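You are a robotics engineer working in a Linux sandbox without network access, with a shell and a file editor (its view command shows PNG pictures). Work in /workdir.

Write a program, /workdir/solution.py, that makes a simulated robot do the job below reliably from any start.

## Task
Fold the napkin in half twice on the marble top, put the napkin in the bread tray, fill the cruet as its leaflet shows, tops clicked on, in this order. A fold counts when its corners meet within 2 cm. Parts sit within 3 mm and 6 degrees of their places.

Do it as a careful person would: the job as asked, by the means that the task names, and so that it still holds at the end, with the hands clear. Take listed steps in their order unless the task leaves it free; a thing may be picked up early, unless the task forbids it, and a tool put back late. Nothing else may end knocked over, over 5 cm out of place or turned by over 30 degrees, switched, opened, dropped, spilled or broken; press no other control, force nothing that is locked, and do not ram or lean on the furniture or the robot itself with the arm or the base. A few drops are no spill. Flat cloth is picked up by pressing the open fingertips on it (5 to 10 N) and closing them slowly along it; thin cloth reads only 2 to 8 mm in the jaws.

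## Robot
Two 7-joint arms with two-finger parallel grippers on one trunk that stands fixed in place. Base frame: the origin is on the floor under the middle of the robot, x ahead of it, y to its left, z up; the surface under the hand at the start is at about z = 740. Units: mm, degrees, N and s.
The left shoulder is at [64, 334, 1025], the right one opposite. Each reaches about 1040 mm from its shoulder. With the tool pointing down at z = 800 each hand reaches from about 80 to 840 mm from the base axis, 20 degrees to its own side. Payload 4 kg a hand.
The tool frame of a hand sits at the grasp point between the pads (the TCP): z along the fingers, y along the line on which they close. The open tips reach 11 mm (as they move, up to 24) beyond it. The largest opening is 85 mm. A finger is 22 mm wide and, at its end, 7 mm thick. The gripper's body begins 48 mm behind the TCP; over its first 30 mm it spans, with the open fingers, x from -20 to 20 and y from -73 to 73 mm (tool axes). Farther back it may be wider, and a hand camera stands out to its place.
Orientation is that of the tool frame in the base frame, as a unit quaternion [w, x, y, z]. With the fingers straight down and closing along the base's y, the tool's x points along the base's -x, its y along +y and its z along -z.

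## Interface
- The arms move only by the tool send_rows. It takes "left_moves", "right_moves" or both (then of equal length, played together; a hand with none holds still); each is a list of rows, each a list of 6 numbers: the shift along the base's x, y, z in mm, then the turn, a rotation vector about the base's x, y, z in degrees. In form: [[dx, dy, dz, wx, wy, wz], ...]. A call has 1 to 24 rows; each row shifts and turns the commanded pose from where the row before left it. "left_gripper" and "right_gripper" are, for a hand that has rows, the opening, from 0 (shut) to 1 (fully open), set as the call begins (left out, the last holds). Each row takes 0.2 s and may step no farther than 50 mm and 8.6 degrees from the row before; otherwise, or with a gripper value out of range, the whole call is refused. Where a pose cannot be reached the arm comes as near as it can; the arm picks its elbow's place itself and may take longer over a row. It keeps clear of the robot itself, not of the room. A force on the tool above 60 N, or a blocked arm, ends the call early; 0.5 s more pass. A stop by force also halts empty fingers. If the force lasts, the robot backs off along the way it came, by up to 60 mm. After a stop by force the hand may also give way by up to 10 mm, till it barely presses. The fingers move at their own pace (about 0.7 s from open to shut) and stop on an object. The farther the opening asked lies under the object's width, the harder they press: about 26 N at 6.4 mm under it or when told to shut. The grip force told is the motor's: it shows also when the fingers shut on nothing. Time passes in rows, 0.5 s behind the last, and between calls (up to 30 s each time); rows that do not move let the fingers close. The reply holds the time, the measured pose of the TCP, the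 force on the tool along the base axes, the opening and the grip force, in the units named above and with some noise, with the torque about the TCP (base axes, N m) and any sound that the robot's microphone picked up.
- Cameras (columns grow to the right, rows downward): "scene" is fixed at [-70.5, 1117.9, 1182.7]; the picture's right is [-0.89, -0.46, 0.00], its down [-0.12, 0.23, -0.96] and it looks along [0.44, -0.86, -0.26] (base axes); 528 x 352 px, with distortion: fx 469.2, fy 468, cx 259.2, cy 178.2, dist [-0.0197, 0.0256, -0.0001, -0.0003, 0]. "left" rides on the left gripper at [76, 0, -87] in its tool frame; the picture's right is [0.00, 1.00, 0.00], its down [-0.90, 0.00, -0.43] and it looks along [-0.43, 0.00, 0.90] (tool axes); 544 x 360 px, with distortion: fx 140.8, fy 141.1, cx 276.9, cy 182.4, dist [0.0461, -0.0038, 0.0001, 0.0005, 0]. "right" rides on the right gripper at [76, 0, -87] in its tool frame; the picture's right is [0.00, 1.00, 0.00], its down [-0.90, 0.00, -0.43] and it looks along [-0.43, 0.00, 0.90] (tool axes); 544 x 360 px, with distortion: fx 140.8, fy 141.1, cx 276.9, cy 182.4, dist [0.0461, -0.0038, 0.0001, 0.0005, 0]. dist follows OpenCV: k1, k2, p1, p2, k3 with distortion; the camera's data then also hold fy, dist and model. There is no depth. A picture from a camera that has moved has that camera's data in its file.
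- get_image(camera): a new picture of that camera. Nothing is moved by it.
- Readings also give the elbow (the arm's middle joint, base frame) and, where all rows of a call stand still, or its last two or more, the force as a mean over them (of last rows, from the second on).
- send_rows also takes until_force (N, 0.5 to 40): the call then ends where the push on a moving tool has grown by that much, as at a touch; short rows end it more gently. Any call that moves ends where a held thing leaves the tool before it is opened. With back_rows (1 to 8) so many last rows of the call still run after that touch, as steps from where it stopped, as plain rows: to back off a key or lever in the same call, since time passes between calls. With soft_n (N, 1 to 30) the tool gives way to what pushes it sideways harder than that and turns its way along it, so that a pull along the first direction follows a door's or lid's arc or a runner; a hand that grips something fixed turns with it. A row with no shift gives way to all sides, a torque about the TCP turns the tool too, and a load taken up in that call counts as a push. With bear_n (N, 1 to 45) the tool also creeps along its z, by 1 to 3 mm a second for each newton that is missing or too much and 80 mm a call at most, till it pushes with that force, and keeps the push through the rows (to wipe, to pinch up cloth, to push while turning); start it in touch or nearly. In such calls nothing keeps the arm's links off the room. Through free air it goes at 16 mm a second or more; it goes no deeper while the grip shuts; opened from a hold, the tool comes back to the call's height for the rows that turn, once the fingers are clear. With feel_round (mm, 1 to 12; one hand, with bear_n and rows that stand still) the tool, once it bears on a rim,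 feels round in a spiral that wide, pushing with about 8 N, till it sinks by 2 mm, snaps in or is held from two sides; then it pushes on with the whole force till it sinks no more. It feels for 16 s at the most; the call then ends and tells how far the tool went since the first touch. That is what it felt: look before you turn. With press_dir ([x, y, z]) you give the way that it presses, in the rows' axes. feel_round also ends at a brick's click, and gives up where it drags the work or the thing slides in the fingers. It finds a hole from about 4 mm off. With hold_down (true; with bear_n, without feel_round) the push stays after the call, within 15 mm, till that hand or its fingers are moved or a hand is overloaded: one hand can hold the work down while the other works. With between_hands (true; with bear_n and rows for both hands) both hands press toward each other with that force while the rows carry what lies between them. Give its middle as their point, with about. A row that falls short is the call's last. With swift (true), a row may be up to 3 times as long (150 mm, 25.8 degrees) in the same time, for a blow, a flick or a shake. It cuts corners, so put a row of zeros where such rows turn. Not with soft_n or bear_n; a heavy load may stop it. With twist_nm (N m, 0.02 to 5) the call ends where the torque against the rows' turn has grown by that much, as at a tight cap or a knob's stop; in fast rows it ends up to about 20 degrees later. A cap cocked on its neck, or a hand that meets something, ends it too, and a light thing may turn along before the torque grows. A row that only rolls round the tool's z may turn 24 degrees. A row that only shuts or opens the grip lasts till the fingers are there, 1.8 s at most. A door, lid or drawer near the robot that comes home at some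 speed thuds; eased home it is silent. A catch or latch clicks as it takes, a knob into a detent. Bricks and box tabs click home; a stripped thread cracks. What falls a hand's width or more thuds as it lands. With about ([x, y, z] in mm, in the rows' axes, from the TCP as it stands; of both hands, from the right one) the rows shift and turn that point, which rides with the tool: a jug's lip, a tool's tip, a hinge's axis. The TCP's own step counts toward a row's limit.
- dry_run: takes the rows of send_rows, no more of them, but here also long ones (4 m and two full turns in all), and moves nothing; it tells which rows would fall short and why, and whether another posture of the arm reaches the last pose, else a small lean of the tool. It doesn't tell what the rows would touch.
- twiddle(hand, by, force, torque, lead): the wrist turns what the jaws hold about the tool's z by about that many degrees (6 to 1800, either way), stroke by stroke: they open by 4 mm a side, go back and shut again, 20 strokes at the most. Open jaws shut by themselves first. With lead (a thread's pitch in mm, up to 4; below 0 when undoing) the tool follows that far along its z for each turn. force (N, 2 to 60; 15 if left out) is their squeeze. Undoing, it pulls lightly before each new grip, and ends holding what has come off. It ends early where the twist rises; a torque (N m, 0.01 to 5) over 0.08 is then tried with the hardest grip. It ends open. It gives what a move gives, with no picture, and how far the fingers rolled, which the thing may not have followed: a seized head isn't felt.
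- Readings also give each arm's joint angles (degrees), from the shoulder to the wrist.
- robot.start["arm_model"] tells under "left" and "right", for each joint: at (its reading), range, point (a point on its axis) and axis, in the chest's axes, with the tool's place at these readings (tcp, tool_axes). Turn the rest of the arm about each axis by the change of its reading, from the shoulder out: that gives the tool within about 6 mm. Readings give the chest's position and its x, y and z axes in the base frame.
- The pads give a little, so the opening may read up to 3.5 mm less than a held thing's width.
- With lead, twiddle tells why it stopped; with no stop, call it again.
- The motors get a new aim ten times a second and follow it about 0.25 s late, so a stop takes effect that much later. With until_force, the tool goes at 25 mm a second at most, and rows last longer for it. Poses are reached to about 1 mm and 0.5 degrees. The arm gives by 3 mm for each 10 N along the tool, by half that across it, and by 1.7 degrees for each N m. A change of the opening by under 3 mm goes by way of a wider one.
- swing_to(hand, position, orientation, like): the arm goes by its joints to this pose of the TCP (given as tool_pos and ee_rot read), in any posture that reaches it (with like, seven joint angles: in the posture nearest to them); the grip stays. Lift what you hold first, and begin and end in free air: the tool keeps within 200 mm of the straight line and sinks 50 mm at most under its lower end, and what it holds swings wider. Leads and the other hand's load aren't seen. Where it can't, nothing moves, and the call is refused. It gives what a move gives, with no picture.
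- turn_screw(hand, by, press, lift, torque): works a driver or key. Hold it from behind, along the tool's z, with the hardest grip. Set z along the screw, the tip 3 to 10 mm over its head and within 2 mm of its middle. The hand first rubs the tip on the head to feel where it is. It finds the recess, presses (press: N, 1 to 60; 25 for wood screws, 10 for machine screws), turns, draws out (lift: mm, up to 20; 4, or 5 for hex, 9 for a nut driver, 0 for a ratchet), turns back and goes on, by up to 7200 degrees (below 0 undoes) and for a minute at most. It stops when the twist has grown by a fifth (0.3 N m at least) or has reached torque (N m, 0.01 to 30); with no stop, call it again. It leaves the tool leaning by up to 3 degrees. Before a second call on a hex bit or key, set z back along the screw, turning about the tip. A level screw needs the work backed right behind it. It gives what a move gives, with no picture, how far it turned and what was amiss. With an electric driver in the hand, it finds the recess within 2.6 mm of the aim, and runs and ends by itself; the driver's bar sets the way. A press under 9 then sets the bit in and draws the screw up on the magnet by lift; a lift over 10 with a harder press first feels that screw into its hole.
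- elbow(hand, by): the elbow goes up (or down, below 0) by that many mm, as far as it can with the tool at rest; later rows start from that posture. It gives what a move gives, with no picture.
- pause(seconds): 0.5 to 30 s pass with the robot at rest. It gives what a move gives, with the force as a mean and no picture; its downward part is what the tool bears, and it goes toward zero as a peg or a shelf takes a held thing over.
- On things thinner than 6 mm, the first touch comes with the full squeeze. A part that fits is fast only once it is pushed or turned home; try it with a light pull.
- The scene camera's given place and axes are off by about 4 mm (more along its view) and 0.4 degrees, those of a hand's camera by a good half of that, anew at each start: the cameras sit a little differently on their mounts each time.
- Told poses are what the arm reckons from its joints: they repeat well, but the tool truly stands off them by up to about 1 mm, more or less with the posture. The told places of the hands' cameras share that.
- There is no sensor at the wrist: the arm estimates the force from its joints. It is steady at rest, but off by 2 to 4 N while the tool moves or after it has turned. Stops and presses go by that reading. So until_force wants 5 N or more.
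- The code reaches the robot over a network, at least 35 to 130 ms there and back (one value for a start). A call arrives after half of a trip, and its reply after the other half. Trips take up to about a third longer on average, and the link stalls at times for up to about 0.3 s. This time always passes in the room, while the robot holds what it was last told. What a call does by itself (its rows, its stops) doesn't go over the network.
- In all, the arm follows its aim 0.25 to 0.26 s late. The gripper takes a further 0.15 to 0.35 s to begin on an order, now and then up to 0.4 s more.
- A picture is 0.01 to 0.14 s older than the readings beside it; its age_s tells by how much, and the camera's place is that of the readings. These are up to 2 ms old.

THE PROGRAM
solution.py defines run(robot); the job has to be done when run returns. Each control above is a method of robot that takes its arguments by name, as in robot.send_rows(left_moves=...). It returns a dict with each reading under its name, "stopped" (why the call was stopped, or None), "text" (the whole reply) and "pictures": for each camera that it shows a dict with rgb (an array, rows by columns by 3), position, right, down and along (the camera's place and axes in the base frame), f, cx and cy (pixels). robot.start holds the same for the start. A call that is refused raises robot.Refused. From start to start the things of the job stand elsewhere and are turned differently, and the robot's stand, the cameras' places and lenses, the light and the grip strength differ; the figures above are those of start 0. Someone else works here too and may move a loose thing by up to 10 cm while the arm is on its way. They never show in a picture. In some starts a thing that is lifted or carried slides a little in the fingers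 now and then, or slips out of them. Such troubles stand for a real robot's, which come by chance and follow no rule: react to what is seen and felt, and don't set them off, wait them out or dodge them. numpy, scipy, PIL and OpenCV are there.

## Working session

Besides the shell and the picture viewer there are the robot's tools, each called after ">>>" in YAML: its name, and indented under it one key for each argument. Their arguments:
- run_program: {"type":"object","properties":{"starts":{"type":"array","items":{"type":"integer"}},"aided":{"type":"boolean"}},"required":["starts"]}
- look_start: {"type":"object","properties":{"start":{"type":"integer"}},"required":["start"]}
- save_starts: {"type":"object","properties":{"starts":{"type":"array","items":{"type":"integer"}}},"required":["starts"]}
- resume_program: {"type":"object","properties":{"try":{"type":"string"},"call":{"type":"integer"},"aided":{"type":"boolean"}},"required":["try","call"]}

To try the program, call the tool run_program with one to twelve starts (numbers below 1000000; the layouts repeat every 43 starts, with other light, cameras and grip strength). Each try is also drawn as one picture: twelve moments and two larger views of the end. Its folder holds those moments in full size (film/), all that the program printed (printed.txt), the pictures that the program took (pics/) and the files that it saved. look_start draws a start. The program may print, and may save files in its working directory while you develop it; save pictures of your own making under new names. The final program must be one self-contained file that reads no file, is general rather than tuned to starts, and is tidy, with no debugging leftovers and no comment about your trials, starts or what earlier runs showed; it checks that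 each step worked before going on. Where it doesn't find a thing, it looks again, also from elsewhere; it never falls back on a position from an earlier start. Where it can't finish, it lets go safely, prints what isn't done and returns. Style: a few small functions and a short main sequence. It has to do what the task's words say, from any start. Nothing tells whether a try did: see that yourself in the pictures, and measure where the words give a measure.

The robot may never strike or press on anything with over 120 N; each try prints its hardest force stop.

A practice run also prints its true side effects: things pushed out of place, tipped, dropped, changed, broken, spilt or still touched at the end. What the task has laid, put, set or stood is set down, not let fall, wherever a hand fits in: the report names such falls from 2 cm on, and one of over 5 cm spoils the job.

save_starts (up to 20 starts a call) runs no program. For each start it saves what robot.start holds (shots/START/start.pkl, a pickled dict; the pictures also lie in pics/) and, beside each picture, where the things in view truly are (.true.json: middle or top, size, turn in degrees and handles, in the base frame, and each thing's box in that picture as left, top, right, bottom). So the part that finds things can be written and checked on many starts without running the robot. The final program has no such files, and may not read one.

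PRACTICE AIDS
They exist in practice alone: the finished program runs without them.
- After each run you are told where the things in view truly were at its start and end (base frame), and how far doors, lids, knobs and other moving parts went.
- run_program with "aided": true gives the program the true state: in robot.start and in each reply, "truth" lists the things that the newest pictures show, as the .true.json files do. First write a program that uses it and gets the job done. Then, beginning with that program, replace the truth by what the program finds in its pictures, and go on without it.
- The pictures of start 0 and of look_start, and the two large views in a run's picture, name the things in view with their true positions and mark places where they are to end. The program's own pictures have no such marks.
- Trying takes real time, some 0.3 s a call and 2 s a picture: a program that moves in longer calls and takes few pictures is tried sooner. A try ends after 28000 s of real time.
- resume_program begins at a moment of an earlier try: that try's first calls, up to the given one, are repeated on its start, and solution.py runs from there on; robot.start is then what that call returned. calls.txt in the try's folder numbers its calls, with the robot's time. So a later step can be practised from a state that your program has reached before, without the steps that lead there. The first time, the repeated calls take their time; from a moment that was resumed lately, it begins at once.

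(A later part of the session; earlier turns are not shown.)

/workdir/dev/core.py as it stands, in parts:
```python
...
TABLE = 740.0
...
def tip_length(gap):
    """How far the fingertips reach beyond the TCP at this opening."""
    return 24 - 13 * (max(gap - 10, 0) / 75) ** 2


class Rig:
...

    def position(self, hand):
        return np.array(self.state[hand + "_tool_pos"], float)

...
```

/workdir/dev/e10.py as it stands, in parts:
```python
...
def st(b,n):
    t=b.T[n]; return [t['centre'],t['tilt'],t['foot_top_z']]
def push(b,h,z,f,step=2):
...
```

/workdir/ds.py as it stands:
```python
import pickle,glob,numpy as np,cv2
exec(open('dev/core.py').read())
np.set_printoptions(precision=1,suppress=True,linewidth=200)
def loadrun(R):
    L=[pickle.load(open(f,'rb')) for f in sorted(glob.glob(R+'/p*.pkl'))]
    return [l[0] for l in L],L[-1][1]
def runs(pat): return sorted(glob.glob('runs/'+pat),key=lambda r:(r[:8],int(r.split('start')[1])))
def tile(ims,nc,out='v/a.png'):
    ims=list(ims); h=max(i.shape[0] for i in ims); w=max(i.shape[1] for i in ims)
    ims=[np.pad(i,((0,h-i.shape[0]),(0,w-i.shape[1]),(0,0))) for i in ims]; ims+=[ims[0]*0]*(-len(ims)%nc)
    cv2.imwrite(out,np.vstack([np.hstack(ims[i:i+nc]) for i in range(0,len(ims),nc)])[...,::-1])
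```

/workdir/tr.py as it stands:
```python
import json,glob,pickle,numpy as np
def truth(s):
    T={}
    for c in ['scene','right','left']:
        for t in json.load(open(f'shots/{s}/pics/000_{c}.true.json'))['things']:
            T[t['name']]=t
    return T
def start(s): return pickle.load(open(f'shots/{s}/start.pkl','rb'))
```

View /workdir/v/a.png

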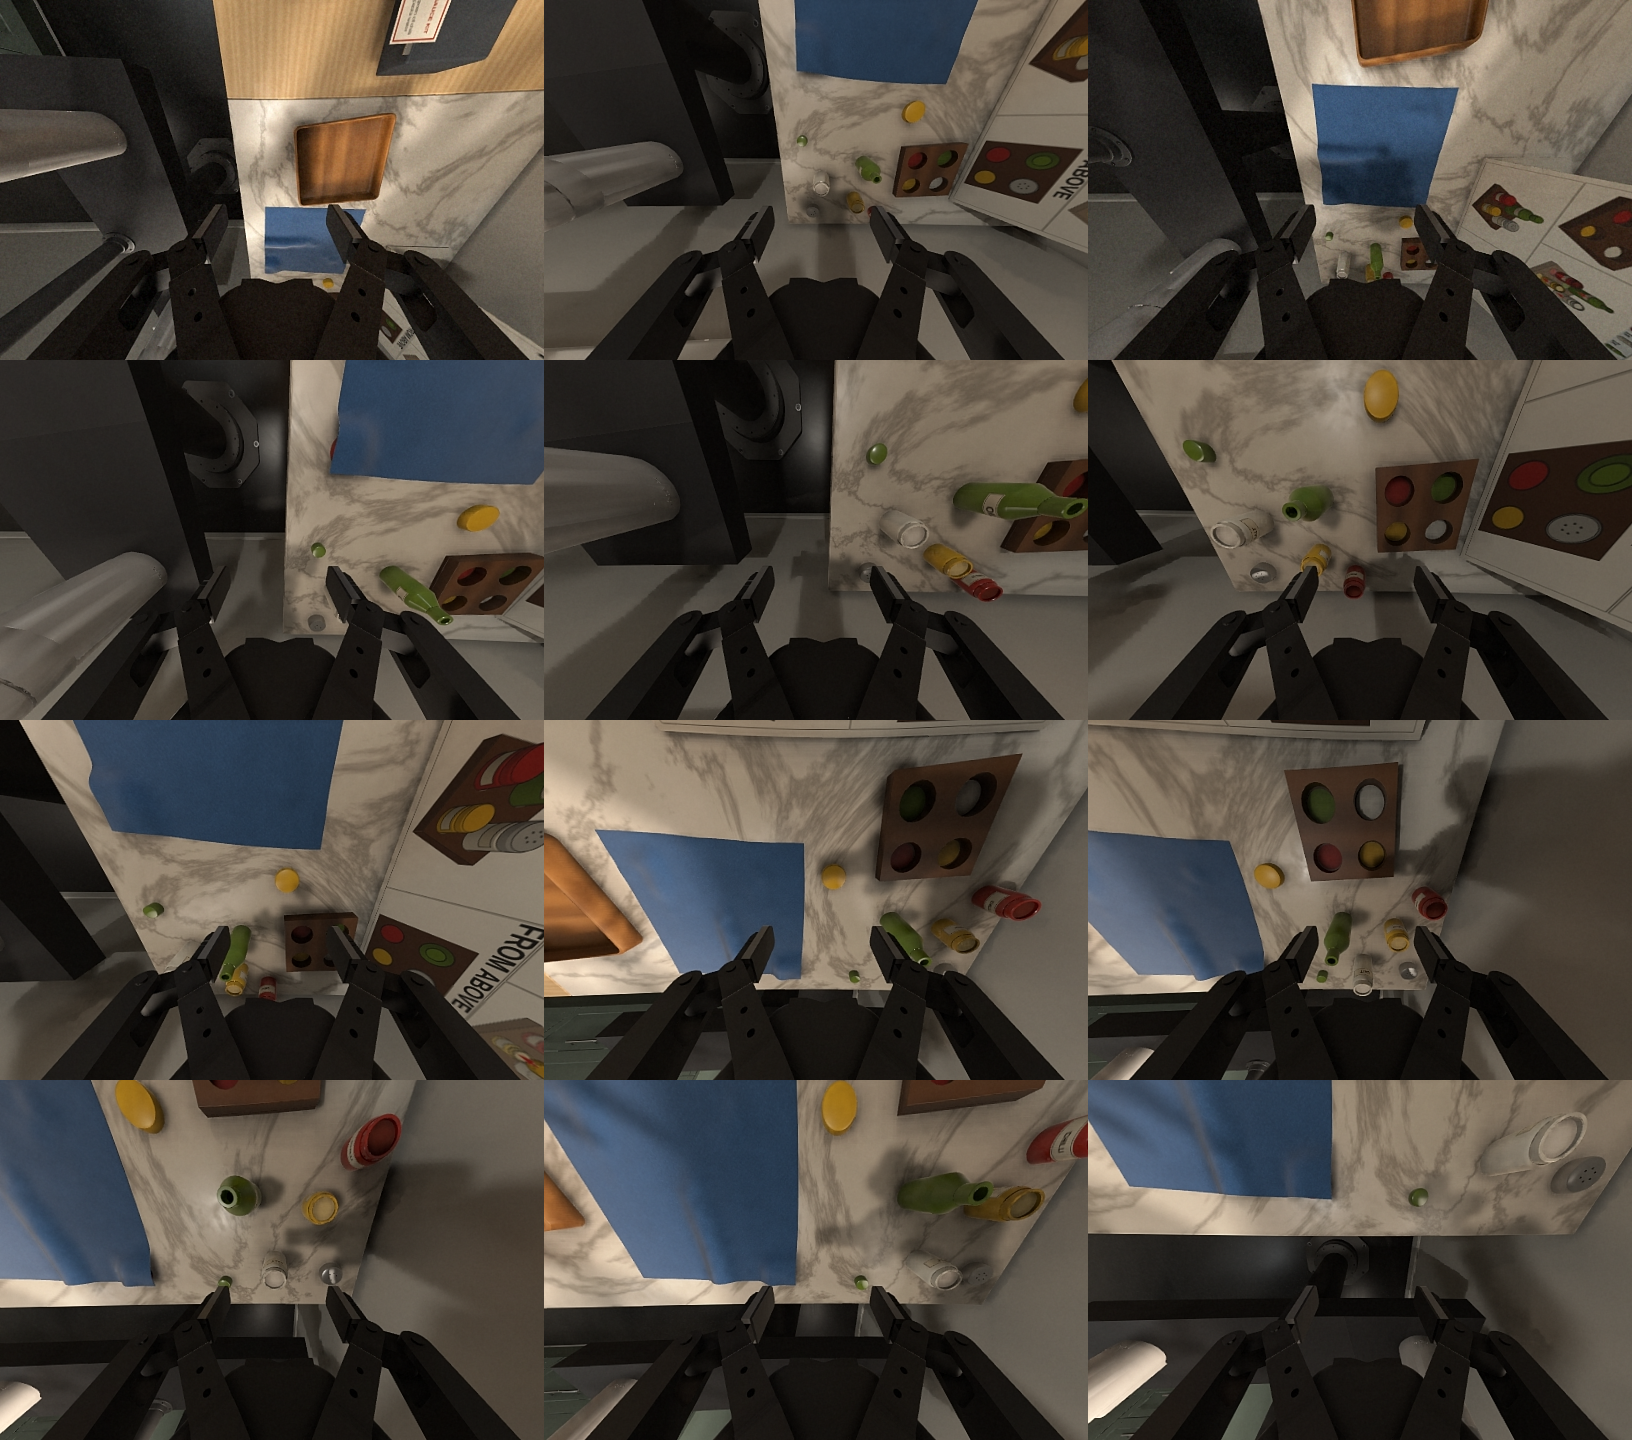

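```bash
cd /workdir && cat > dev/see0.py <<'E'
# ---------------------------------------------------------------- seeing

def project(view, points):
    """Where these points lie in the picture, in pixels."""
    x, y, z = np.moveaxis((points - view["position"]) @ view["axes"].T, -1, 0)
    x, y = x / np.maximum(z, 1), y / np.maximum(z, 1)
    k1, k2, p1, p2, k3 = view["dist"]
    r = np.minimum(x * x + y * y, 6)
    gain = 1 + r * (k1 + r * (k2 + r * k3))
    return (view["cx"] + view["f"] * (x * gain + 2 * p1 * x * y + p2 * (r + 2 * x * x)),
            view["cy"] + view["fy"] * (y * gain + 2 * p2 * x * y + p1 * (r + 2 * y * y)))


def grid(centre, reach, z, step):
    """A level grid of points, indexed [x, y]."""
    reach = np.broadcast_to(reach, 2)
    x, y = np.meshgrid(*(c + np.arange(-r, r + step / 2, step) for c, r in zip(centre, reach)), indexing="ij")
    return np.stack([x, y, np.full_like(x, z)], -1)


def sample(view, points, layer="rgb"):
    u, v = project(view, points)
    return cv2.remap(view[layer], u.astype("f4"), v.astype("f4"), cv2.INTER_CUBIC)
E
cat >> ds.py <<'E'
NAMES=['cheese pot','chilli pot','salt shaker','oil bottle','cheese pot lid','chilli pot lid','shaker top','bottle cap']
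def use(*fs):
    import sys
    g=sys._getframe(1).f_globals
    for f in fs: exec(compile(open('dev/'+f+'.py').read(),f+'.py','exec'),g)
def show(im): return np.clip(255*(im/np.percentile(im,99.5))**0.8,0,255).astype(np.uint8)
E
python3 - <<'E'
from ds import *
use('see0')
ims=[]
for R in runs('021*')[:8]:
    V,T=loadrun(R)
    for n in NAMES:
        t=T[n]; c=np.array(t['centre'][:2]); z=t['foot_top_z'][1]
        v=min(V[3:],key=lambda v:np.linalg.norm(v['position'][:2]-c))
        im=show(sample(v,grid(c,40,z,.45)))
        cv2.putText(im,'%d'%np.linalg.norm(v['position'][:2]-c),(2,12),0,.4,(0,255,255)); ims.append(im)
tile(ims,8)
E
```

```text
(no output)
```

View /workdir/v/a.png

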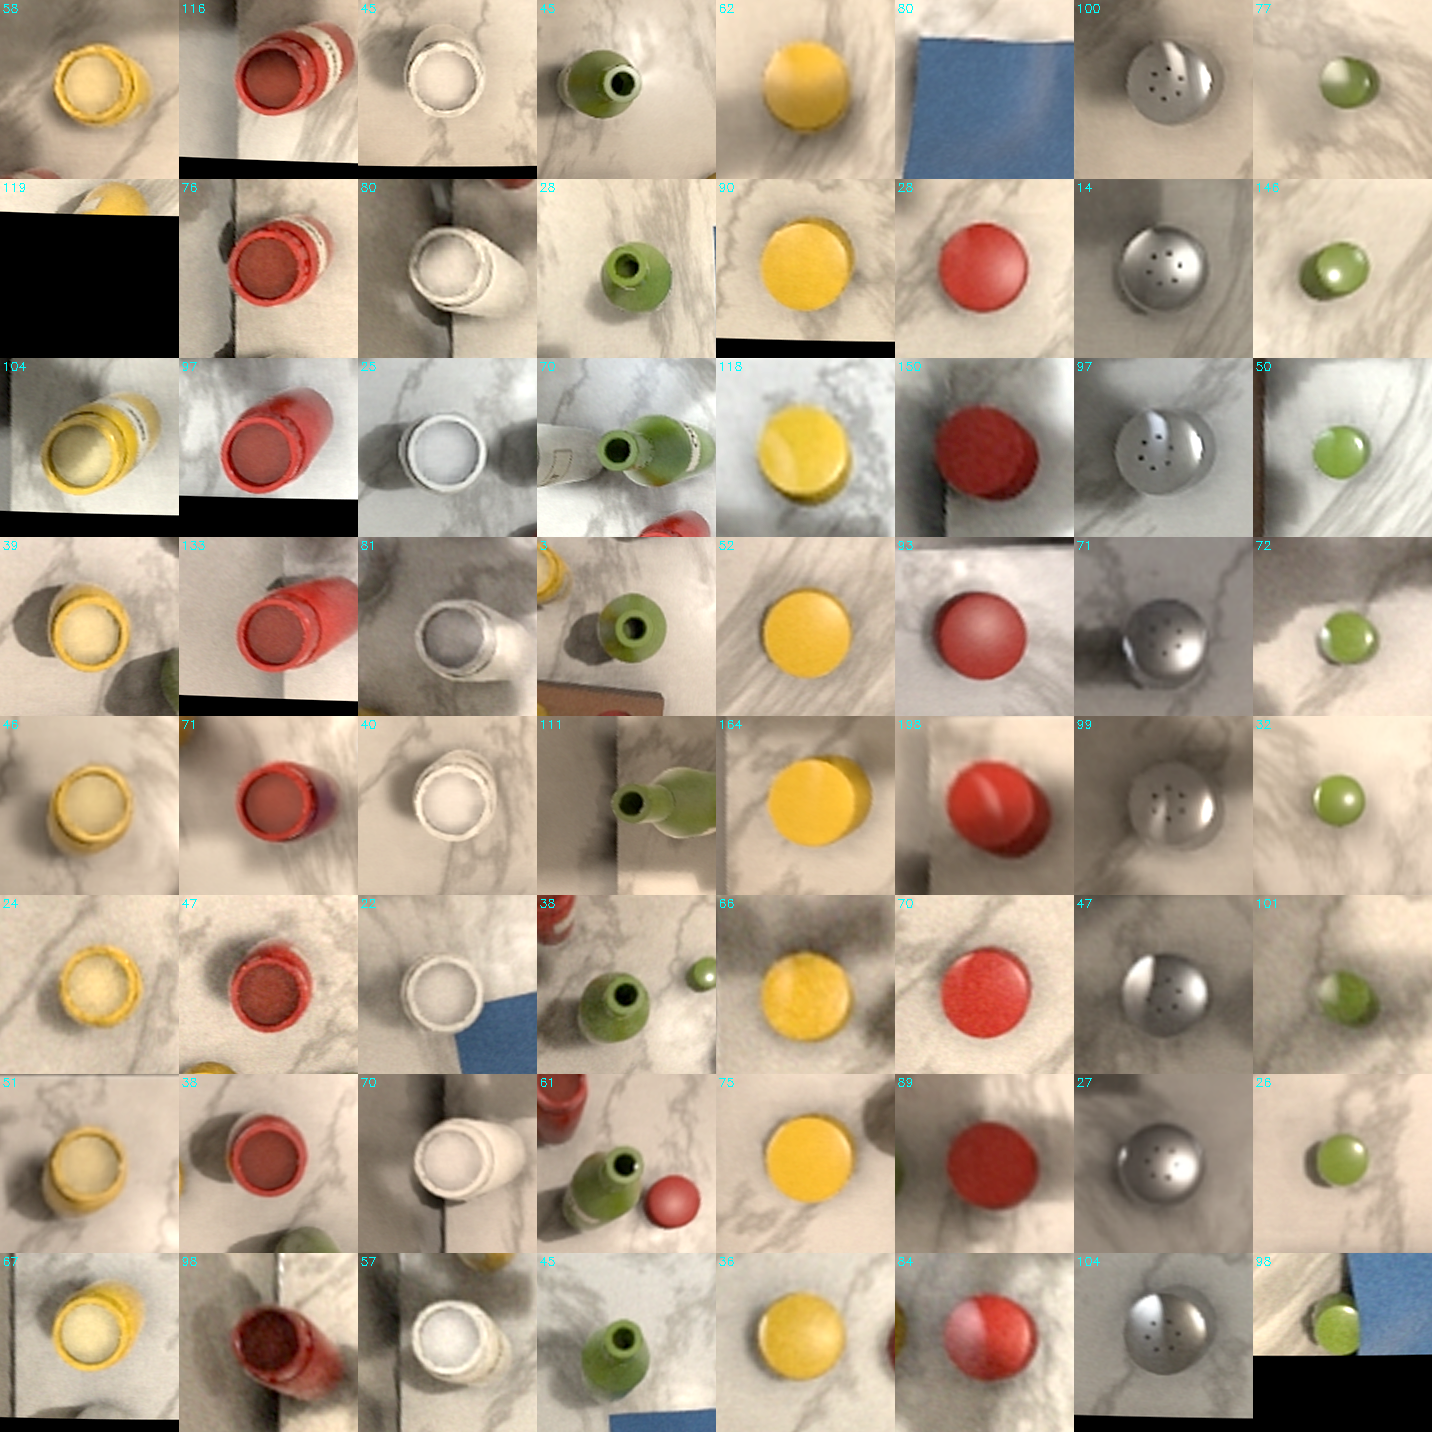

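```bash
cd /workdir && python3 - <<'E'
from ds import *
from tr import *
use('see0')
rows=[]
for s in range(43):
    T=truth(s); M=T['marble top']['top']; wall=M[1]-460-25; front=M[0]-337.5
    S=T.get('cruet stand')
    P={n:T[n]['centre'] for n in NAMES if n in T}
    print(s,'stand',S and (S['centre'][:2],S['yaw']+90,int(S['centre'][1]-wall),int(S['centre'][0]-front)),'n',len(P),'minwall',int(min(p[1]-wall for p in P.values())),'x',int(min(p[0]-front for p in P.values())),int(max(p[0]-front for p in P.values())),'maxx',max(p[0] for p in P.values()),'ymax',max(p[1] for p in P.values()))
E
```

```text
0 stand ([712.0, -354.0], 3.0, 196, 356) n 8 minwall 67 x 49 290 maxx 646.0 ymax -122.0
1 stand ([659.0, -338.0], -71.0, 162, 253) n 8 minwall 44 x 41 408 maxx 814.0 ymax -68.0
2 stand ([753.0, -374.0], 83.0, 226, 347) n 8 minwall 75 x 68 407 maxx 813.0 ymax -254.0
3 stand ([631.0, -440.0], -28.0, 110, 375) n 8 minwall 63 x 53 251 maxx 507.0 ymax -218.0
4 stand ([644.0, -218.0], -8.0, 282, 338) n 8 minwall 72 x 58 382 maxx 688.0 ymax -60.0
5 stand ([580.0, -349.0], 0.0, 201, 324) n 8 minwall 39 x 42 355 maxx 611.0 ymax -245.0
6 stand ([617.0, -392.0], 188.0, 108, 361) n 8 minwall 77 x 62 287 maxx 543.0 ymax -124.0
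7 stand ([559.0, -343.0], -4.0, 257, 303) n 8 minwall 83 x 59 337 maxx 593.0 ymax -238.0
8 stand ([740.0, -348.0], -6.0, 202, 334) n 8 minwall 46 x 32 351 maxx 757.0 ymax -214.0
9 stand ([702.0, -422.0], 181.0, 128, 346) n 8 minwall 76 x 51 265 maxx 621.0 ymax -145.0
10 stand ([599.0, -355.0], 254.0, 245, 343) n 8 minwall 55 x 40 302 maxx 558.0 ymax -271.0
11 stand ([631.0, -387.0], 77.0, 113, 325) n 8 minwall 52 x 38 384 maxx 690.0 ymax -178.0
12 stand ([663.0, -267.0], 76.0, 233, 357) n 8 minwall 62 x 87 333 maxx 639.0 ymax -200.0
13 stand ([646.0, -365.0], 95.0, 135, 340) n 8 minwall 73 x 57 342 maxx 648.0 ymax -188.0
14 stand ([749.0, -252.0], -22.0, 248, 344) n 8 minwall 70 x 44 279 maxx 684.0 ymax -136.0
15 stand ([754.0, -256.0], 11.0, 244, 349) n 8 minwall 63 x 45 218 maxx 623.0 ymax -178.0
16 stand ([649.0, -233.0], 215.0, 267, 343) n 8 minwall 49 x 56 426 maxx 732.0 ymax -187.0
17 stand ([624.0, -326.0], 26.0, 224, 368) n 8 minwall 56 x 62 347 maxx 603.0 ymax -171.0
18 stand ([576.0, -332.0], 1.0, 218, 320) n 8 minwall 89 x 45 399 maxx 655.0 ymax -215.0
19 stand ([698.0, -315.0], -89.0, 185, 292) n 8 minwall 35 x 49 395 maxx 801.0 ymax -179.0
20 stand ([746.0, -369.0], 51.0, 131, 340) n 8 minwall 61 x 29 394 maxx 800.0 ymax -150.0
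21 stand ([547.0, -408.0], 182.0, 92, 341) n 8 minwall 93 x 84 372 maxx 578.0 ymax -145.0
22 stand ([740.0, -283.0], 1.0, 217, 334) n 8 minwall 73 x 52 299 maxx 705.0 ymax -105.0
23 stand ([755.0, -317.0], 180.0, 183, 349) n 8 minwall 69 x 44 363 maxx 769.0 ymax -83.0
24 stand ([636.0, -335.0], -87.0, 165, 380) n 8 minwall 118 x 62 316 maxx 572.0 ymax -138.0
25 stand ([563.0, -304.0], -82.0, 196, 307) n 8 minwall 58 x 32 310 maxx 566.0 ymax -104.0
26 stand ([530.0, -350.0], 0.0, 200, 324) n 8 minwall 63 x 31 361 maxx 567.0 ymax -160.0
27 stand ([631.0, -239.0], 265.0, 261, 325) n 8 minwall 48 x 59 404 maxx 710.0 ymax -171.0
28 stand ([679.0, -398.0], 91.0, 152, 373) n 8 minwall 76 x 58 383 maxx 689.0 ymax -218.0
29 stand ([630.0, -300.0], 0.0, 200, 324) n 8 minwall 74 x 45 311 maxx 617.0 ymax -150.0
30 stand ([650.0, -370.0], 93.0, 130, 344) n 8 minwall 98 x 59 351 maxx 657.0 ymax -145.0
31 stand ([692.0, -268.0], -3.0, 282, 336) n 8 minwall 77 x 74 389 maxx 745.0 ymax -178.0
32 stand ([574.0, -373.0], 198.0, 127, 318) n 8 minwall 99 x 41 336 maxx 592.0 ymax -117.0
33 stand ([585.0, -296.0], 129.0, 204, 329) n 8 minwall 54 x 65 237 maxx 493.0 ymax -184.0
34 stand ([686.0, -351.0], 1.0, 199, 330) n 8 minwall 63 x 34 336 maxx 692.0 ymax -223.0
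35 stand ([780.0, -278.0], 66.0, 222, 374) n 8 minwall 65 x 33 273 maxx 679.0 ymax -159.0
36 stand ([671.0, -278.0], 250.0, 222, 315) n 8 minwall 73 x 51 321 maxx 677.0 ymax -157.0
37 stand ([674.0, -309.0], 5.0, 191, 268) n 8 minwall 57 x 36 339 maxx 745.0 ymax -173.0
38 stand ([665.0, -358.0], -6.0, 192, 309) n 8 minwall 44 x 30 335 maxx 691.0 ymax -195.0
39 stand ([676.0, -280.0], 22.0, 270, 370) n 8 minwall 68 x 53 363 maxx 669.0 ymax -172.0
40 stand ([726.0, -307.0], 8.0, 193, 320) n 8 minwall 58 x 40 372 maxx 778.0 ymax -174.0
41 stand ([598.0, -471.0], 115.0, 129, 342) n 8 minwall 99 x 52 398 maxx 654.0 ymax -268.0
42 stand ([656.0, -323.0], -7.0, 177, 350) n 8 minwall 45 x 37 337 maxx 643.0 ymax -172.0
```

```bash
cd /workdir && python3 - <<'E'
from ds import *
use('see0')
np.set_printoptions(precision=2)
def tone(rgb):
    l=np.log(rgb.astype('f4')+6); t=np.dstack([l.mean(-1),l[...,0]-l[...,1],l[...,2]-l[...,1]])
    w=t[(t[...,0]>np.percentile(t[...,0],60))&(np.abs(t[...,1:]).max(-1)<.35)]
    return t-np.median(w,0),np.median(w,0)
for R in runs('021*'):
    V,T=loadrun(R); out=[]
    W=[]
    for v in V: v['t'],w=tone(v['rgb']); W.append(w)
    W=np.array(W)
    print(R[-7:],'L',W[0],W[2],'R',W[3:].mean(0),W[3:].std(0))
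    for n in NAMES+['cruet stand','napkin','tray']:
        t=T[n]; c=np.array((t.get('centre') or t['top'])[:2]); z=t.get('foot_top_z',[0,742])[1]
        v=min(V[3:] if n not in('tray','napkin') else V[:3],key=lambda v:np.linalg.norm(v['position'][:2]-c))
        out.append(np.median(sample(v,grid(c,8 if n in('oil bottle','bottle cap') else 14,z,1),'t').reshape(-1,3),0))
    print('   ',' | '.join('%.1f %.2f %.2f'%tuple(o) for o in out))
E
```

```text
_start0 L [ 4.94  0.09 -0.14] [ 4.85  0.09 -0.13] R [ 4.7   0.09 -0.14] [0.08 0.01 0.01]
    -0.1 0.11 -0.33 | -1.1 0.74 -0.12 | 0.1 0.01 -0.00 | -0.1 -0.12 -0.17 | -0.5 0.19 -0.86 | -0.6 -0.43 0.42 | -0.4 -0.02 0.02 | -0.6 -0.14 -0.41 | -0.7 0.18 -0.08 | -0.8 -0.43 0.42 | -0.2 0.32 -0.43
_start1 L [ 4.88  0.11 -0.13] [ 4.83  0.11 -0.13] R [ 4.64  0.08 -0.14] [0.08 0.   0.  ]
    0.0 0.00 0.00 | -1.0 0.76 -0.14 | -0.0 0.01 0.00 | -0.7 -0.21 -0.70 | -0.3 0.20 -1.10 | -0.7 0.93 -0.04 | 0.0 -0.03 0.05 | -0.2 -0.16 -0.46 | -0.8 0.28 -0.21 | -0.6 -0.42 0.42 | -0.5 0.31 -0.41
_start5 L [ 4.7   0.01 -0.09] [ 4.78 -0.01 -0.07] R [ 4.54  0.   -0.05] [0.07 0.   0.01]
    -0.4 0.13 -0.40 | -0.9 0.72 -0.10 | 0.1 -0.01 0.03 | -0.8 -0.15 -0.43 | -0.3 0.20 -1.06 | -1.5 1.09 -0.11 | -0.4 -0.00 -0.00 | -0.4 -0.20 -0.68 | -0.5 0.23 -0.16 | -0.7 -0.47 0.46 | -0.6 0.23 -0.21
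_start8 L [ 4.7   0.07 -0.1 ] [ 4.7   0.06 -0.09] R [ 4.66  0.08 -0.09] [0.07 0.01 0.02]
    -0.1 0.09 -0.30 | -0.9 0.70 -0.10 | -0.6 0.00 0.00 | -1.0 -0.17 -0.59 | -0.2 0.21 -1.09 | -0.4 0.69 -0.03 | -0.4 -0.02 0.05 | -0.7 -0.19 -0.68 | -0.5 0.24 -0.15 | -0.7 -0.41 0.41 | -0.4 0.26 -0.30
start10 L [ 5.    0.14 -0.14] [ 4.99  0.13 -0.13] R [ 4.89  0.12 -0.14] [0.09 0.01 0.01]
    0.0 0.08 -0.30 | -1.0 0.69 -0.12 | 0.1 -0.01 0.02 | -1.1 -0.10 -0.39 | -0.4 0.21 -1.20 | -1.2 1.16 -0.15 | -0.7 0.01 0.00 | -0.2 -0.18 -0.62 | -0.7 0.26 -0.18 | -0.4 -0.43 0.43 | -0.5 0.28 -0.31
start15 L [ 4.78  0.1  -0.15] [ 4.74  0.1  -0.15] R [ 4.59  0.09 -0.13] [0.1 0.  0. ]
    -0.1 0.09 -0.30 | -1.0 0.76 -0.13 | 0.2 0.00 0.01 | -0.5 -0.14 -0.34 | -0.4 0.20 -0.98 | -0.9 1.10 -0.08 | -0.2 -0.02 0.04 | -0.7 -0.12 -0.36 | -0.8 0.31 -0.27 | -0.6 -0.40 0.41 | -0.5 0.34 -0.47
start16 L [ 4.76  0.09 -0.1 ] [ 4.73  0.08 -0.1 ] R [ 4.65  0.11 -0.12] [0.05 0.   0.  ]
    -0.0 0.07 -0.28 | -1.0 0.71 -0.12 | 0.0 0.00 0.01 | -0.3 -0.14 -0.30 | -0.4 0.21 -1.21 | -1.3 1.12 -0.15 | -0.1 -0.01 0.03 | -0.6 -0.20 -0.74 | -1.1 0.28 -0.21 | -0.6 -0.45 0.45 | -0.4 0.31 -0.39
start19 L [ 4.97  0.08 -0.13] [ 4.94  0.08 -0.13] R [ 4.66  0.07 -0.12] [0.1  0.01 0.02]
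    0.0 0.06 -0.26 | -1.9 0.80 -0.10 | 0.2 -0.01 0.03 | -0.4 -0.18 -0.60 | -0.1 0.18 -0.84 | -0.8 0.92 -0.06 | -0.5 0.01 -0.02 | -0.6 -0.19 -0.77 | -0.4 0.17 -0.10 | -0.7 -0.41 0.43 | -0.4 0.28 -0.33
start23 L [ 4.62  0.12 -0.15] [ 4.76  0.12 -0.15] R [ 4.55  0.12 -0.16] [0.08 0.01 0.01]
    -0.1 0.08 -0.29 | -1.0 0.77 -0.16 | 0.3 0.02 -0.01 | -0.8 -0.13 -0.39 | -0.3 0.19 -0.98 | -0.4 0.78 -0.01 | -0.4 -0.01 0.02 | -0.6 -0.19 -0.67 | -0.7 0.22 -0.13 | -0.7 -0.42 0.43 | -0.6 0.33 -0.46
start25 L [ 4.84  0.13 -0.2 ] [ 4.82  0.13 -0.2 ] R [ 4.8   0.1  -0.17] [0.07 0.   0.  ]
    -0.1 0.08 -0.29 | -0.9 0.70 -0.12 | -0.4 0.00 -0.00 | -0.8 -0.22 -0.92 | -0.5 0.20 -1.04 | -0.5 0.78 -0.01 | -0.1 -0.01 0.04 | -0.6 -0.21 -0.79 | -0.8 0.22 -0.13 | -0.7 -0.44 0.44 | -0.5 0.27 -0.26
start37 L [ 5.16  0.07 -0.13] [ 5.08  0.07 -0.13] R [ 4.86  0.08 -0.12] [0.09 0.   0.01]
    -0.9 0.12 -0.39 | -1.0 0.72 -0.11 | 0.2 -0.01 0.02 | -0.7 -0.23 -0.91 | -0.4 0.19 -1.24 | -0.6 0.80 -0.03 | 0.0 -0.02 0.03 | -1.2 -0.15 -0.61 | -0.8 0.26 -0.18 | -0.7 -0.40 0.41 | -0.4 0.30 -0.35
start38 L [ 4.85  0.08 -0.1 ] [ 4.91  0.08 -0.1 ] R [ 4.52  0.04 -0.1 ] [0.17 0.   0.01]
    0.1 0.09 -0.31 | -1.2 0.81 -0.12 | 0.1 -0.01 0.02 | 0.0 0.00 0.00 | -0.9 0.21 -1.27 | -0.8 0.98 -0.02 | -0.2 -0.03 0.05 | -0.5 -0.16 -0.50 | -0.6 0.25 -0.17 | -0.7 -0.43 0.43 | -0.5 0.32 -0.43
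```

```bash
cd /workdir && cat > dev/see.py <<'E'
# ---------------------------------------------------------------- seeing

RED, BROWN, ORANGE, YELLOW, GREEN, BLUE, GREY = -8, -35, -50, -77, -107, 135, None


def tones(rgb):
    """Log brightness and two colour differences, with the marble's white as zero."""
    log = np.log(rgb.astype("f4") + 6)
    tone = np.dstack([log.mean(-1), log[..., 0] - log[..., 1], log[..., 2] - log[..., 1]])
    white = (tone[..., 0] > np.percentile(tone[..., 0], 60)) & (np.abs(tone[..., 1:]).max(-1) < 0.35)
    return tone - np.median(tone[white], axis=0)


def likeness(tone, hue):
    """How well these tones match a hue, from 0 to 1."""
    colour = tone[..., 1] + 1j * tone[..., 2]
    vivid = np.clip(np.abs(colour) / 0.12 - 0.8, 0, 1)
    if hue is GREY:
        return 1 - vivid
    return vivid * np.exp(-(np.angle(colour * np.exp(-1j * np.radians(hue)), deg=True) / 18) ** 4)


def project(view, points):
    """Where these points lie in the picture, in pixels."""
    x, y, z = np.moveaxis((points - view["position"]) @ view["axes"].T, -1, 0)
    x, y = x / np.maximum(z, 1), y / np.maximum(z, 1)
    k1, k2, p1, p2, k3 = view["dist"]
    r = np.minimum(x * x + y * y, 6)
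    gain = 1 + r * (k1 + r * (k2 + r * k3))
    return np.stack([view["cx"] + view["f"] * (x * gain + 2 * p1 * x * y + p2 * (r + 2 * x * x)),
                     view["cy"] + view["fy"] * (y * gain + 2 * p2 * x * y + p1 * (r + 2 * y * y))], -1)


def hand_boxes(gap):
    """The hand as boxes in the tool frame, by their spans along x, y and z; the first five can hide things."""
    half, tip = gap / 2, tip_length(gap)
    boxes = [((-11, 11), (side * half, side * (half + 9)), (tip - 42, tip)) for side in (-1, 1)]
    boxes += [((-19, 19), (side * half, side * (half / 1.5 + 45)), (-90, tip - 40)) for side in (-1, 1)]
    return boxes + [((-20, 20), (-45, 45), (-90, -48)), ((-38, 38), (-38, 38), (-140, -85)),
                    ((-58, -36), (-25, 25), (-125, -80)), ((38, 98), (-16, 16), (-140, -80)),
                    ((-45, 75), (-45, 45), (-175, -140)), ((-50, 50), (-50, 50), (-360, -175))]


def box_points(box, step):
    sides = [np.linspace(a, b, int(abs(b - a) / step) + 2) for a, b in box]
    return np.stack(np.meshgrid(*sides), -1).reshape(-1, 3)


def prepare(view):
    """Add the tones to a picture, and a mask of what the hand leaves free."""
    free = np.pad(np.ones(np.array(view["rgb"].shape[:2]) - 4, "f4"), 2)
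    position, rotation = view["tool"]
    for box in hand_boxes(view["gap"])[:5]:
        outline = project(view, position + rotation.apply(box_points(box, 30)))
        cv2.fillConvexPoly(free, cv2.convexHull(outline.astype("i4")), 0)
    view["tone"], view["free"] = tones(view["rgb"]), cv2.erode(free, np.ones((5, 5)))
    return view


def grid(centre, reach, z, step):
    """A level grid of points, indexed [x, y]."""
    sides = [c + step * np.arange(-int(r / step), int(r / step) + 1) for c, r in zip(centre, np.broadcast_to(reach, 2))]
    return np.stack(np.meshgrid(*sides, [z], indexing="ij"), -1)[:, :, 0]


def sample(view, points):
    """The tones at these points, and whether each is in sight."""
    pixels = project(view, points).astype("f4")
    return (cv2.remap(view["tone"], pixels, None, cv2.INTER_CUBIC),
            cv2.remap(view["free"], pixels, None, cv2.INTER_NEAREST))


def overlay(views, points, hue):
    """The views laid over each other on a level grid: edge directions (as doubled angles) and likeness to a hue."""
    edges, colour, total = 0, 0, 0
    step = points[1, 0, 0] - points[0, 0, 0]
    for view in views:
        tone, free = sample(view, points)
        tone = cv2.GaussianBlur(tone, (0, 0), 0.8 / step)
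        along_x, along_y = np.gradient(tone, step, axis=(0, 1))
        slope = along_x + 1j * along_y
        weight = free / (1 + (np.linalg.norm(points - view["position"], axis=-1) / 260) ** 4)
        edges += weight * (slope ** 2).sum(-1) / ((np.abs(slope) ** 2).sum(-1) + 0.03 ** 2)
        colour += weight * likeness(tone, hue)
        total += weight
    return edges / (total + 0.03), colour / (total + 0.03)


def correlate(layer, kernel):
    """The mean agreement of a layer with a kernel laid on each of its cells."""
    kernel = kernel / np.abs(kernel).sum()
    return sum(cv2.filter2D(part(layer).astype("f4"), -1, part(kernel).astype("f4"), borderType=cv2.BORDER_CONSTANT)
               for part in (np.real, np.imag))


def cells(reach, step):
    """The cells of a kernel, as complex numbers."""
    return grid((0, 0), reach, 0, step) @ [1, 1j, 0]


def rings(at, radii):
    return sum(np.exp(-((np.abs(at) - radius) / 1.2) ** 2) for radius in radii) * np.exp(2j * np.angle(at))


Part = namedtuple("Part", "name hue width height grip rim radii")
VESSELS = [Part("cheese pot", YELLOW, 40, 54, 42, 54, (14.5, 18)), Part("chilli pot", RED, 40, 54, 42, 54, (14.5, 18)),
           Part("salt shaker", GREY, 40, 70, 52, 70, (14.5, 18)), Part("oil bottle", GREEN, 40, 102, 62, 102, (5.5, 9.5))]
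TOPS = [Part("cheese pot lid", YELLOW, 41, 14, 23, 12, (20.5,)), Part("chilli pot lid", RED, 41, 14, 23, 12, (20.5,)),
        Part("shaker top", GREY, 41, 18, 23, 10, (20.5,)), Part("bottle cap", GREEN, 24, 17, 25, 14, (12,))]


def part_scores(views, part, centre, reach, foot=TABLE, step=1.25):
    points = grid(centre, np.add(reach, 25), foot + part.rim, step)
    edges, colour = overlay(views, points, part.hue)
    at = cells(25, step)
    return points, correlate(edges, rings(at, part.radii)), correlate(colour, 1.0 * (np.abs(at) < part.radii[-1]))
E
cat > t3.py <<'E'
from ds import *
use('see')
V,T=loadrun('runs/021_start0')
ims=[]
for v in V[4:6]:
    prepare(v); ims.append((show(v['rgb'])*(0.5+0.5*v['free'][...,None])+(1-v['free'][...,None])*[60,0,0]).astype('u1'))
# radial profiles
prof={n:[] for n in NAMES}
rs=np.arange(0,26,.5); an=np.radians(np.arange(0,360,6))
for R in runs('021*'):
    V,T=loadrun(R)
    for v in V[3:]:
        prepare(v)
        for p in VESSELS+TOPS:
            c=np.array(T[p.name]['centre'][:2]); z=740+p.height
            if np.linalg.norm(v['position'][:2]-c)<45:
                P,e,k=part_scores([v],p,c,5,step=.5); i=np.unravel_index(np.argmax((e*k)[40:-40,40:-40]),(e.shape[0]-80,e.shape[1]-80)); c=P[40:,40:][i][:2]
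                Q=np.stack([c[0]+rs[:,None]*np.cos(an),c[1]+rs[:,None]*np.sin(an),0*rs[:,None]*an+z],-1)
                t,f=sample(v,Q)
                if f.min()>0: prof[p.name].append(np.median(t,1))
W=np.full((720,1088,3),255,'u1')
for i,n in enumerate(NAMES):
    x0,y0=i%4*272,i//4*360
    for r in range(0,26,5): cv2.line(W,(x0+r*10,y0),(x0+r*10,y0+350),(200,200,200))
    cv2.putText(W,n,(x0+5,y0+15),0,.5,0)
    for pr in prof[n]:
        for k,col in enumerate([(0,0,0),(255,0,0),(0,0,255)]):
            cv2.polylines(W,[np.c_[x0+rs*10,y0+150-pr[:,k]*110].astype('i4')],0,col)
cv2.imwrite('v/a.png',np.vstack([np.hstack(ims),W])[...,::-1])
E
python3 t3.py
```

```text
(no output)
```

View /workdir/v/a.png

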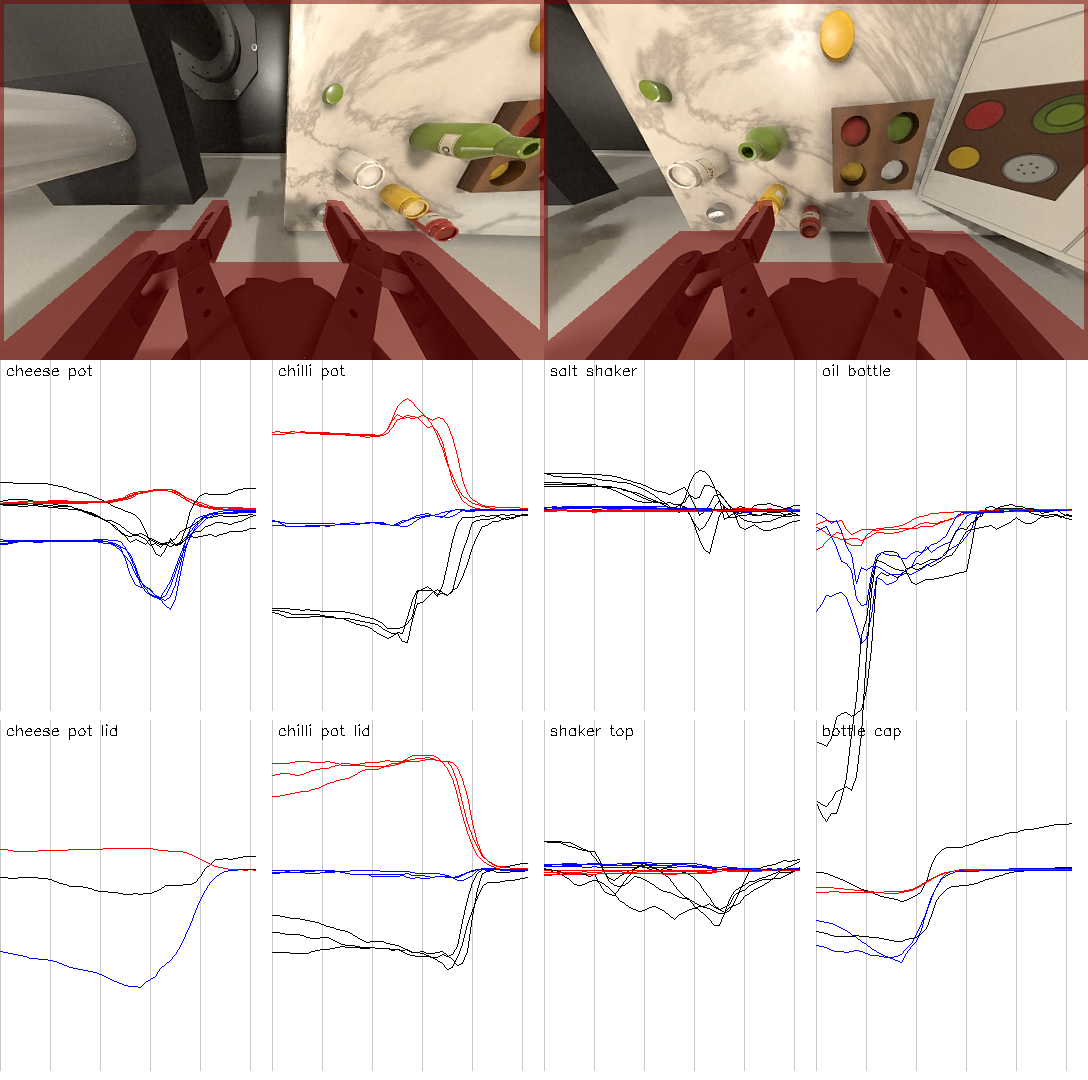

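```bash
cd /workdir && python3 - <<'E'
s=open('dev/see.py').read()
s=s[:s.index('def overlay(')]
s+='''def overlay(views, points):
    """The views laid over each other on a level grid: their edge directions (as doubled angles) and their tones."""
    edges, colour, total = 0, 0, 1e-3
    step = points[1, 0, 0] - points[0, 0, 0]
    for view in views:
        tone, free = sample(view, points)
        tone = cv2.GaussianBlur(tone, (0, 0), 0.7 / step)
        along_x, along_y = np.gradient(tone, step, axis=(0, 1))
        slope = along_x + 1j * along_y
        weight = free / (1 + (np.linalg.norm(points - view["position"], axis=-1) / 260) ** 4)
        edges += weight * (slope ** 2).sum(-1) / ((np.abs(slope) ** 2).sum(-1) + 0.03 ** 2)
        colour += weight[..., None] * tone
        total += weight
    return edges / total, colour / total[..., None]


def correlate(layer, kernel):
    """The mean agreement of a layer with a kernel laid on each of its cells."""
    kernel = kernel / np.abs(kernel).sum()
    return sum(cv2.filter2D(part(layer).astype("f4"), -1, part(kernel).astype("f4"), borderType=cv2.BORDER_CONSTANT)
               for part in (np.real, np.imag))


def cells(reach, step):
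    """The cells of a kernel, as complex numbers."""
    return grid((0, 0), reach, 0, step) @ [1, 1j, 0]


def ring(at, radius, blur):
    return np.exp(-((np.abs(at) - radius) / blur) ** 2 + 2j * np.angle(at))


def best_cell(points, scores):
    return points[np.unravel_index(np.argmax(scores), scores.shape)][:2], float(scores.max())


def find_marble(views):
    """The x of the marble's front edge and the y of the wall beside it."""
    points = grid((380, -60), (280, 600), TABLE, 2.5)
    edges, tone = overlay(views, points)
    brightness = np.median(tone[:, 100:-100, 0], axis=1)
    front = np.argmax(brightness[4:] - brightness[:-4]) + 2
    sides, width = -edges[front + 8:].real.mean(0), round(MARBLE_WIDTH / 2.5)
    sides = cv2.blur(sides, (1, 3)).ravel()
    return points[front, 0, 0], points[0, np.argmax(sides[:-width] + sides[width:]), 1] - WALL_GAP


def find_square(views, centre, reach, z, side, hue, wells=()):
    """The middle, turn (under 90 degrees) and score of a coloured square with round wells."""
    points = grid(centre, np.add(reach, side * 0.7), z, 2)
    edges, tone = overlay(views, points)
    colour, found = likeness(tone, hue), []
    for turn in range(0, 90, 3):
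        spin = np.exp(1j * np.radians(turn))
        at = cells(side * 0.75, 2) / spin
        out = np.maximum(abs(at.real), abs(at.imag)) - side / 2
        outline = np.exp(-(out / 2.5) ** 2) * np.sign(abs(at.real) - abs(at.imag)) + 0j
        face = out < 0
        for well in wells:
            outline += ring(at - well, WELL_RADIUS, 2.5)
            face &= abs(at - well) > WELL_RADIUS
        scores = np.maximum(correlate(edges, outline * spin ** 2), 0) * correlate(colour, 1.0 * face)
        found.append((*best_cell(points, scores), turn))
    return max(found, key=lambda square: square[1])


MARBLE_WIDTH, WALL_GAP, WELL_RADIUS = 920, 25, 21
WELLS = np.array([33 + 33j, -33 + 33j, -33 - 33j, 33 - 33j])
'''
open('dev/see.py','w').write(s)
E
cat > t4.py <<'E'
from ds import *
import time
use('see')
for R in runs('021*'):
    V,T=loadrun(R)
    for v in V[:3]: prepare(v)
    t0=time.time(); f,w=find_marble(V[:3]); M=T['marble top']['top']; t1=time.time()
    c,s,a=find_square(V[1:2],(f+300,w+200),(100,130),762,132,BROWN,WELLS); S=T['cruet stand']; t2=time.time()
    c2,s2,a2=find_square([V[0],V[2]],(600,280),(220,120),775,198,ORANGE); Y=T['tray']
    print(R[-7:],round(f-M[0]+337.5),round(w-M[1]+485),'stand',c-S['centre'][:2],'%.2f'%s,(a-S['yaw']+45)%90-45,'tray',c2-Y['top'][:2],'%.2f'%s2,(a2-Y['yaw']+45)%90-45,'t %.1f %.1f %.1f'%(t1-t0,t2-t1,time.time()-t2))
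E
python3 t4.py
```

```text
_start0 -8 8 stand [-4.5 -0.5] 0.66 0.0 tray [0. 1.] 0.71 -1.0 t 0.1 0.4 0.6
_start1 -16 10 stand [-1.  0.] 0.65 -1.0 tray [-14.   4.] 0.69 0.0 t 0.1 0.4 0.6
_start5 -10 10 stand [1. 3.] 0.65 0.0 tray [1. 4.] 0.51 -1.0 t 0.1 0.3 0.6
_start8 -13 10 stand [-5.5  8. ] 0.54 0.0 tray [-1.  3.] 0.65 -1.0 t 0.1 0.4 0.6
start10 -18 -8 stand [-1.5  1.5] 0.66 1.0 tray [-5.  3.] 0.70 -1.0 t 0.1 0.3 0.5
start15 -10 8 stand [-1.   5.5] 0.58 1.0 tray [-1.  1.] 0.68 -1.0 t 0.1 0.3 0.6
start16 -18 10 stand [-5.5 -1. ] 0.68 1.0 tray [-6.  3.] 0.71 -1.0 t 0.1 0.4 0.6
start19 -16 12 stand [-6.   1.5] 0.60 -1.0 tray [-5.  5.] 0.73 1.0 t 0.1 0.4 0.6
start23 -13 12 stand [-2.5  3.5] 0.62 0.0 tray [3. 3.] 0.64 -1.0 t 0.1 0.4 0.6
start25 -13 10 stand [-0.5  2. ] 0.74 1.0 tray [-2.  0.] 0.72 -1.0 t 0.1 0.4 0.6
start37 -13 12 stand [-3.5  1.5] 0.66 -2.0 tray [-2.  3.] 0.73 -1.0 t 0.1 0.4 0.6
start38 -16 10 stand [-3. -2.] 0.63 0.0 tray [1. 3.] 0.72 0.0 t 0.1 0.4 0.6
```

```bash
cd /workdir && cat > t5.py <<'E'
from ds import *
use('see')
np.set_printoptions(precision=1)
ims=[]
for R in runs('021*'):
    V,T=loadrun(R)
    for v in V: prepare(v)
    M=T['marble top']['top']; out=[]
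    for vs,y0 in((V[1:2],-470),(V[4:6],-470),(V[8:10],-470),(V[:1],470)):
        P=grid((M[0]-150,M[1]+y0),(150,50),740,1.); e,t=overlay(vs,P); p=-e.real.mean(0); i=np.argmax(p); out.append('%d(%.2f)'%(P[0,i,1]-M[1],p[i]))
    print(R[-7:],out)
    if len(ims)<8:
        Y=T['tray']; P=grid(Y['top'][:2],150,775,.85); im=show(cv2.remap(V[0]['rgb'],project(V[0],P).astype('f4'),None,2)).copy()
        q=(np.array(Y['top'][0]+1j*Y['top'][1])+100*np.exp(1j*np.radians(Y['yaw']))*np.array([1+1j,-1+1j,-1-1j,1-1j])-P[0,0,0]-1j*P[0,0,1])/.85
        cv2.polylines(im,[np.c_[q.imag,q.real].astype('i4')],1,(0,255,255)); ims.append(im)
tile(ims,4)
E
python3 t5.py
```

```text
_start0 ['-469(0.46)', '-468(0.38)', '-467(0.76)', '467(0.94)']
_start1 ['-469(0.41)', '-469(0.69)', '-469(0.65)', '470(0.92)']
_start5 ['-468(0.62)', '-470(0.45)', '-472(0.59)', '470(0.90)']
_start8 ['-457(0.43)', '-459(0.61)', '-466(0.76)', '470(0.92)']
start10 ['-468(0.68)', '-468(0.54)', '-467(0.77)', '469(0.66)']
start15 ['-463(0.59)', '-465(0.81)', '-469(0.94)', '467(0.94)']
start16 ['-466(0.64)', '-466(0.82)', '-466(0.86)', '469(0.75)']
start19 ['-466(0.38)', '-467(0.31)', '-468(0.73)', '472(0.93)']
start23 ['-467(0.51)', '-467(0.75)', '-467(0.91)', '472(0.70)']
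start25 ['-468(0.83)', '-469(0.87)', '-470(0.79)', '469(0.95)']
start37 ['-463(0.50)', '-465(0.69)', '-468(0.93)', '472(0.97)']
start38 ['-469(0.50)', '-471(0.51)', '-468(0.84)', '469(0.60)']
```

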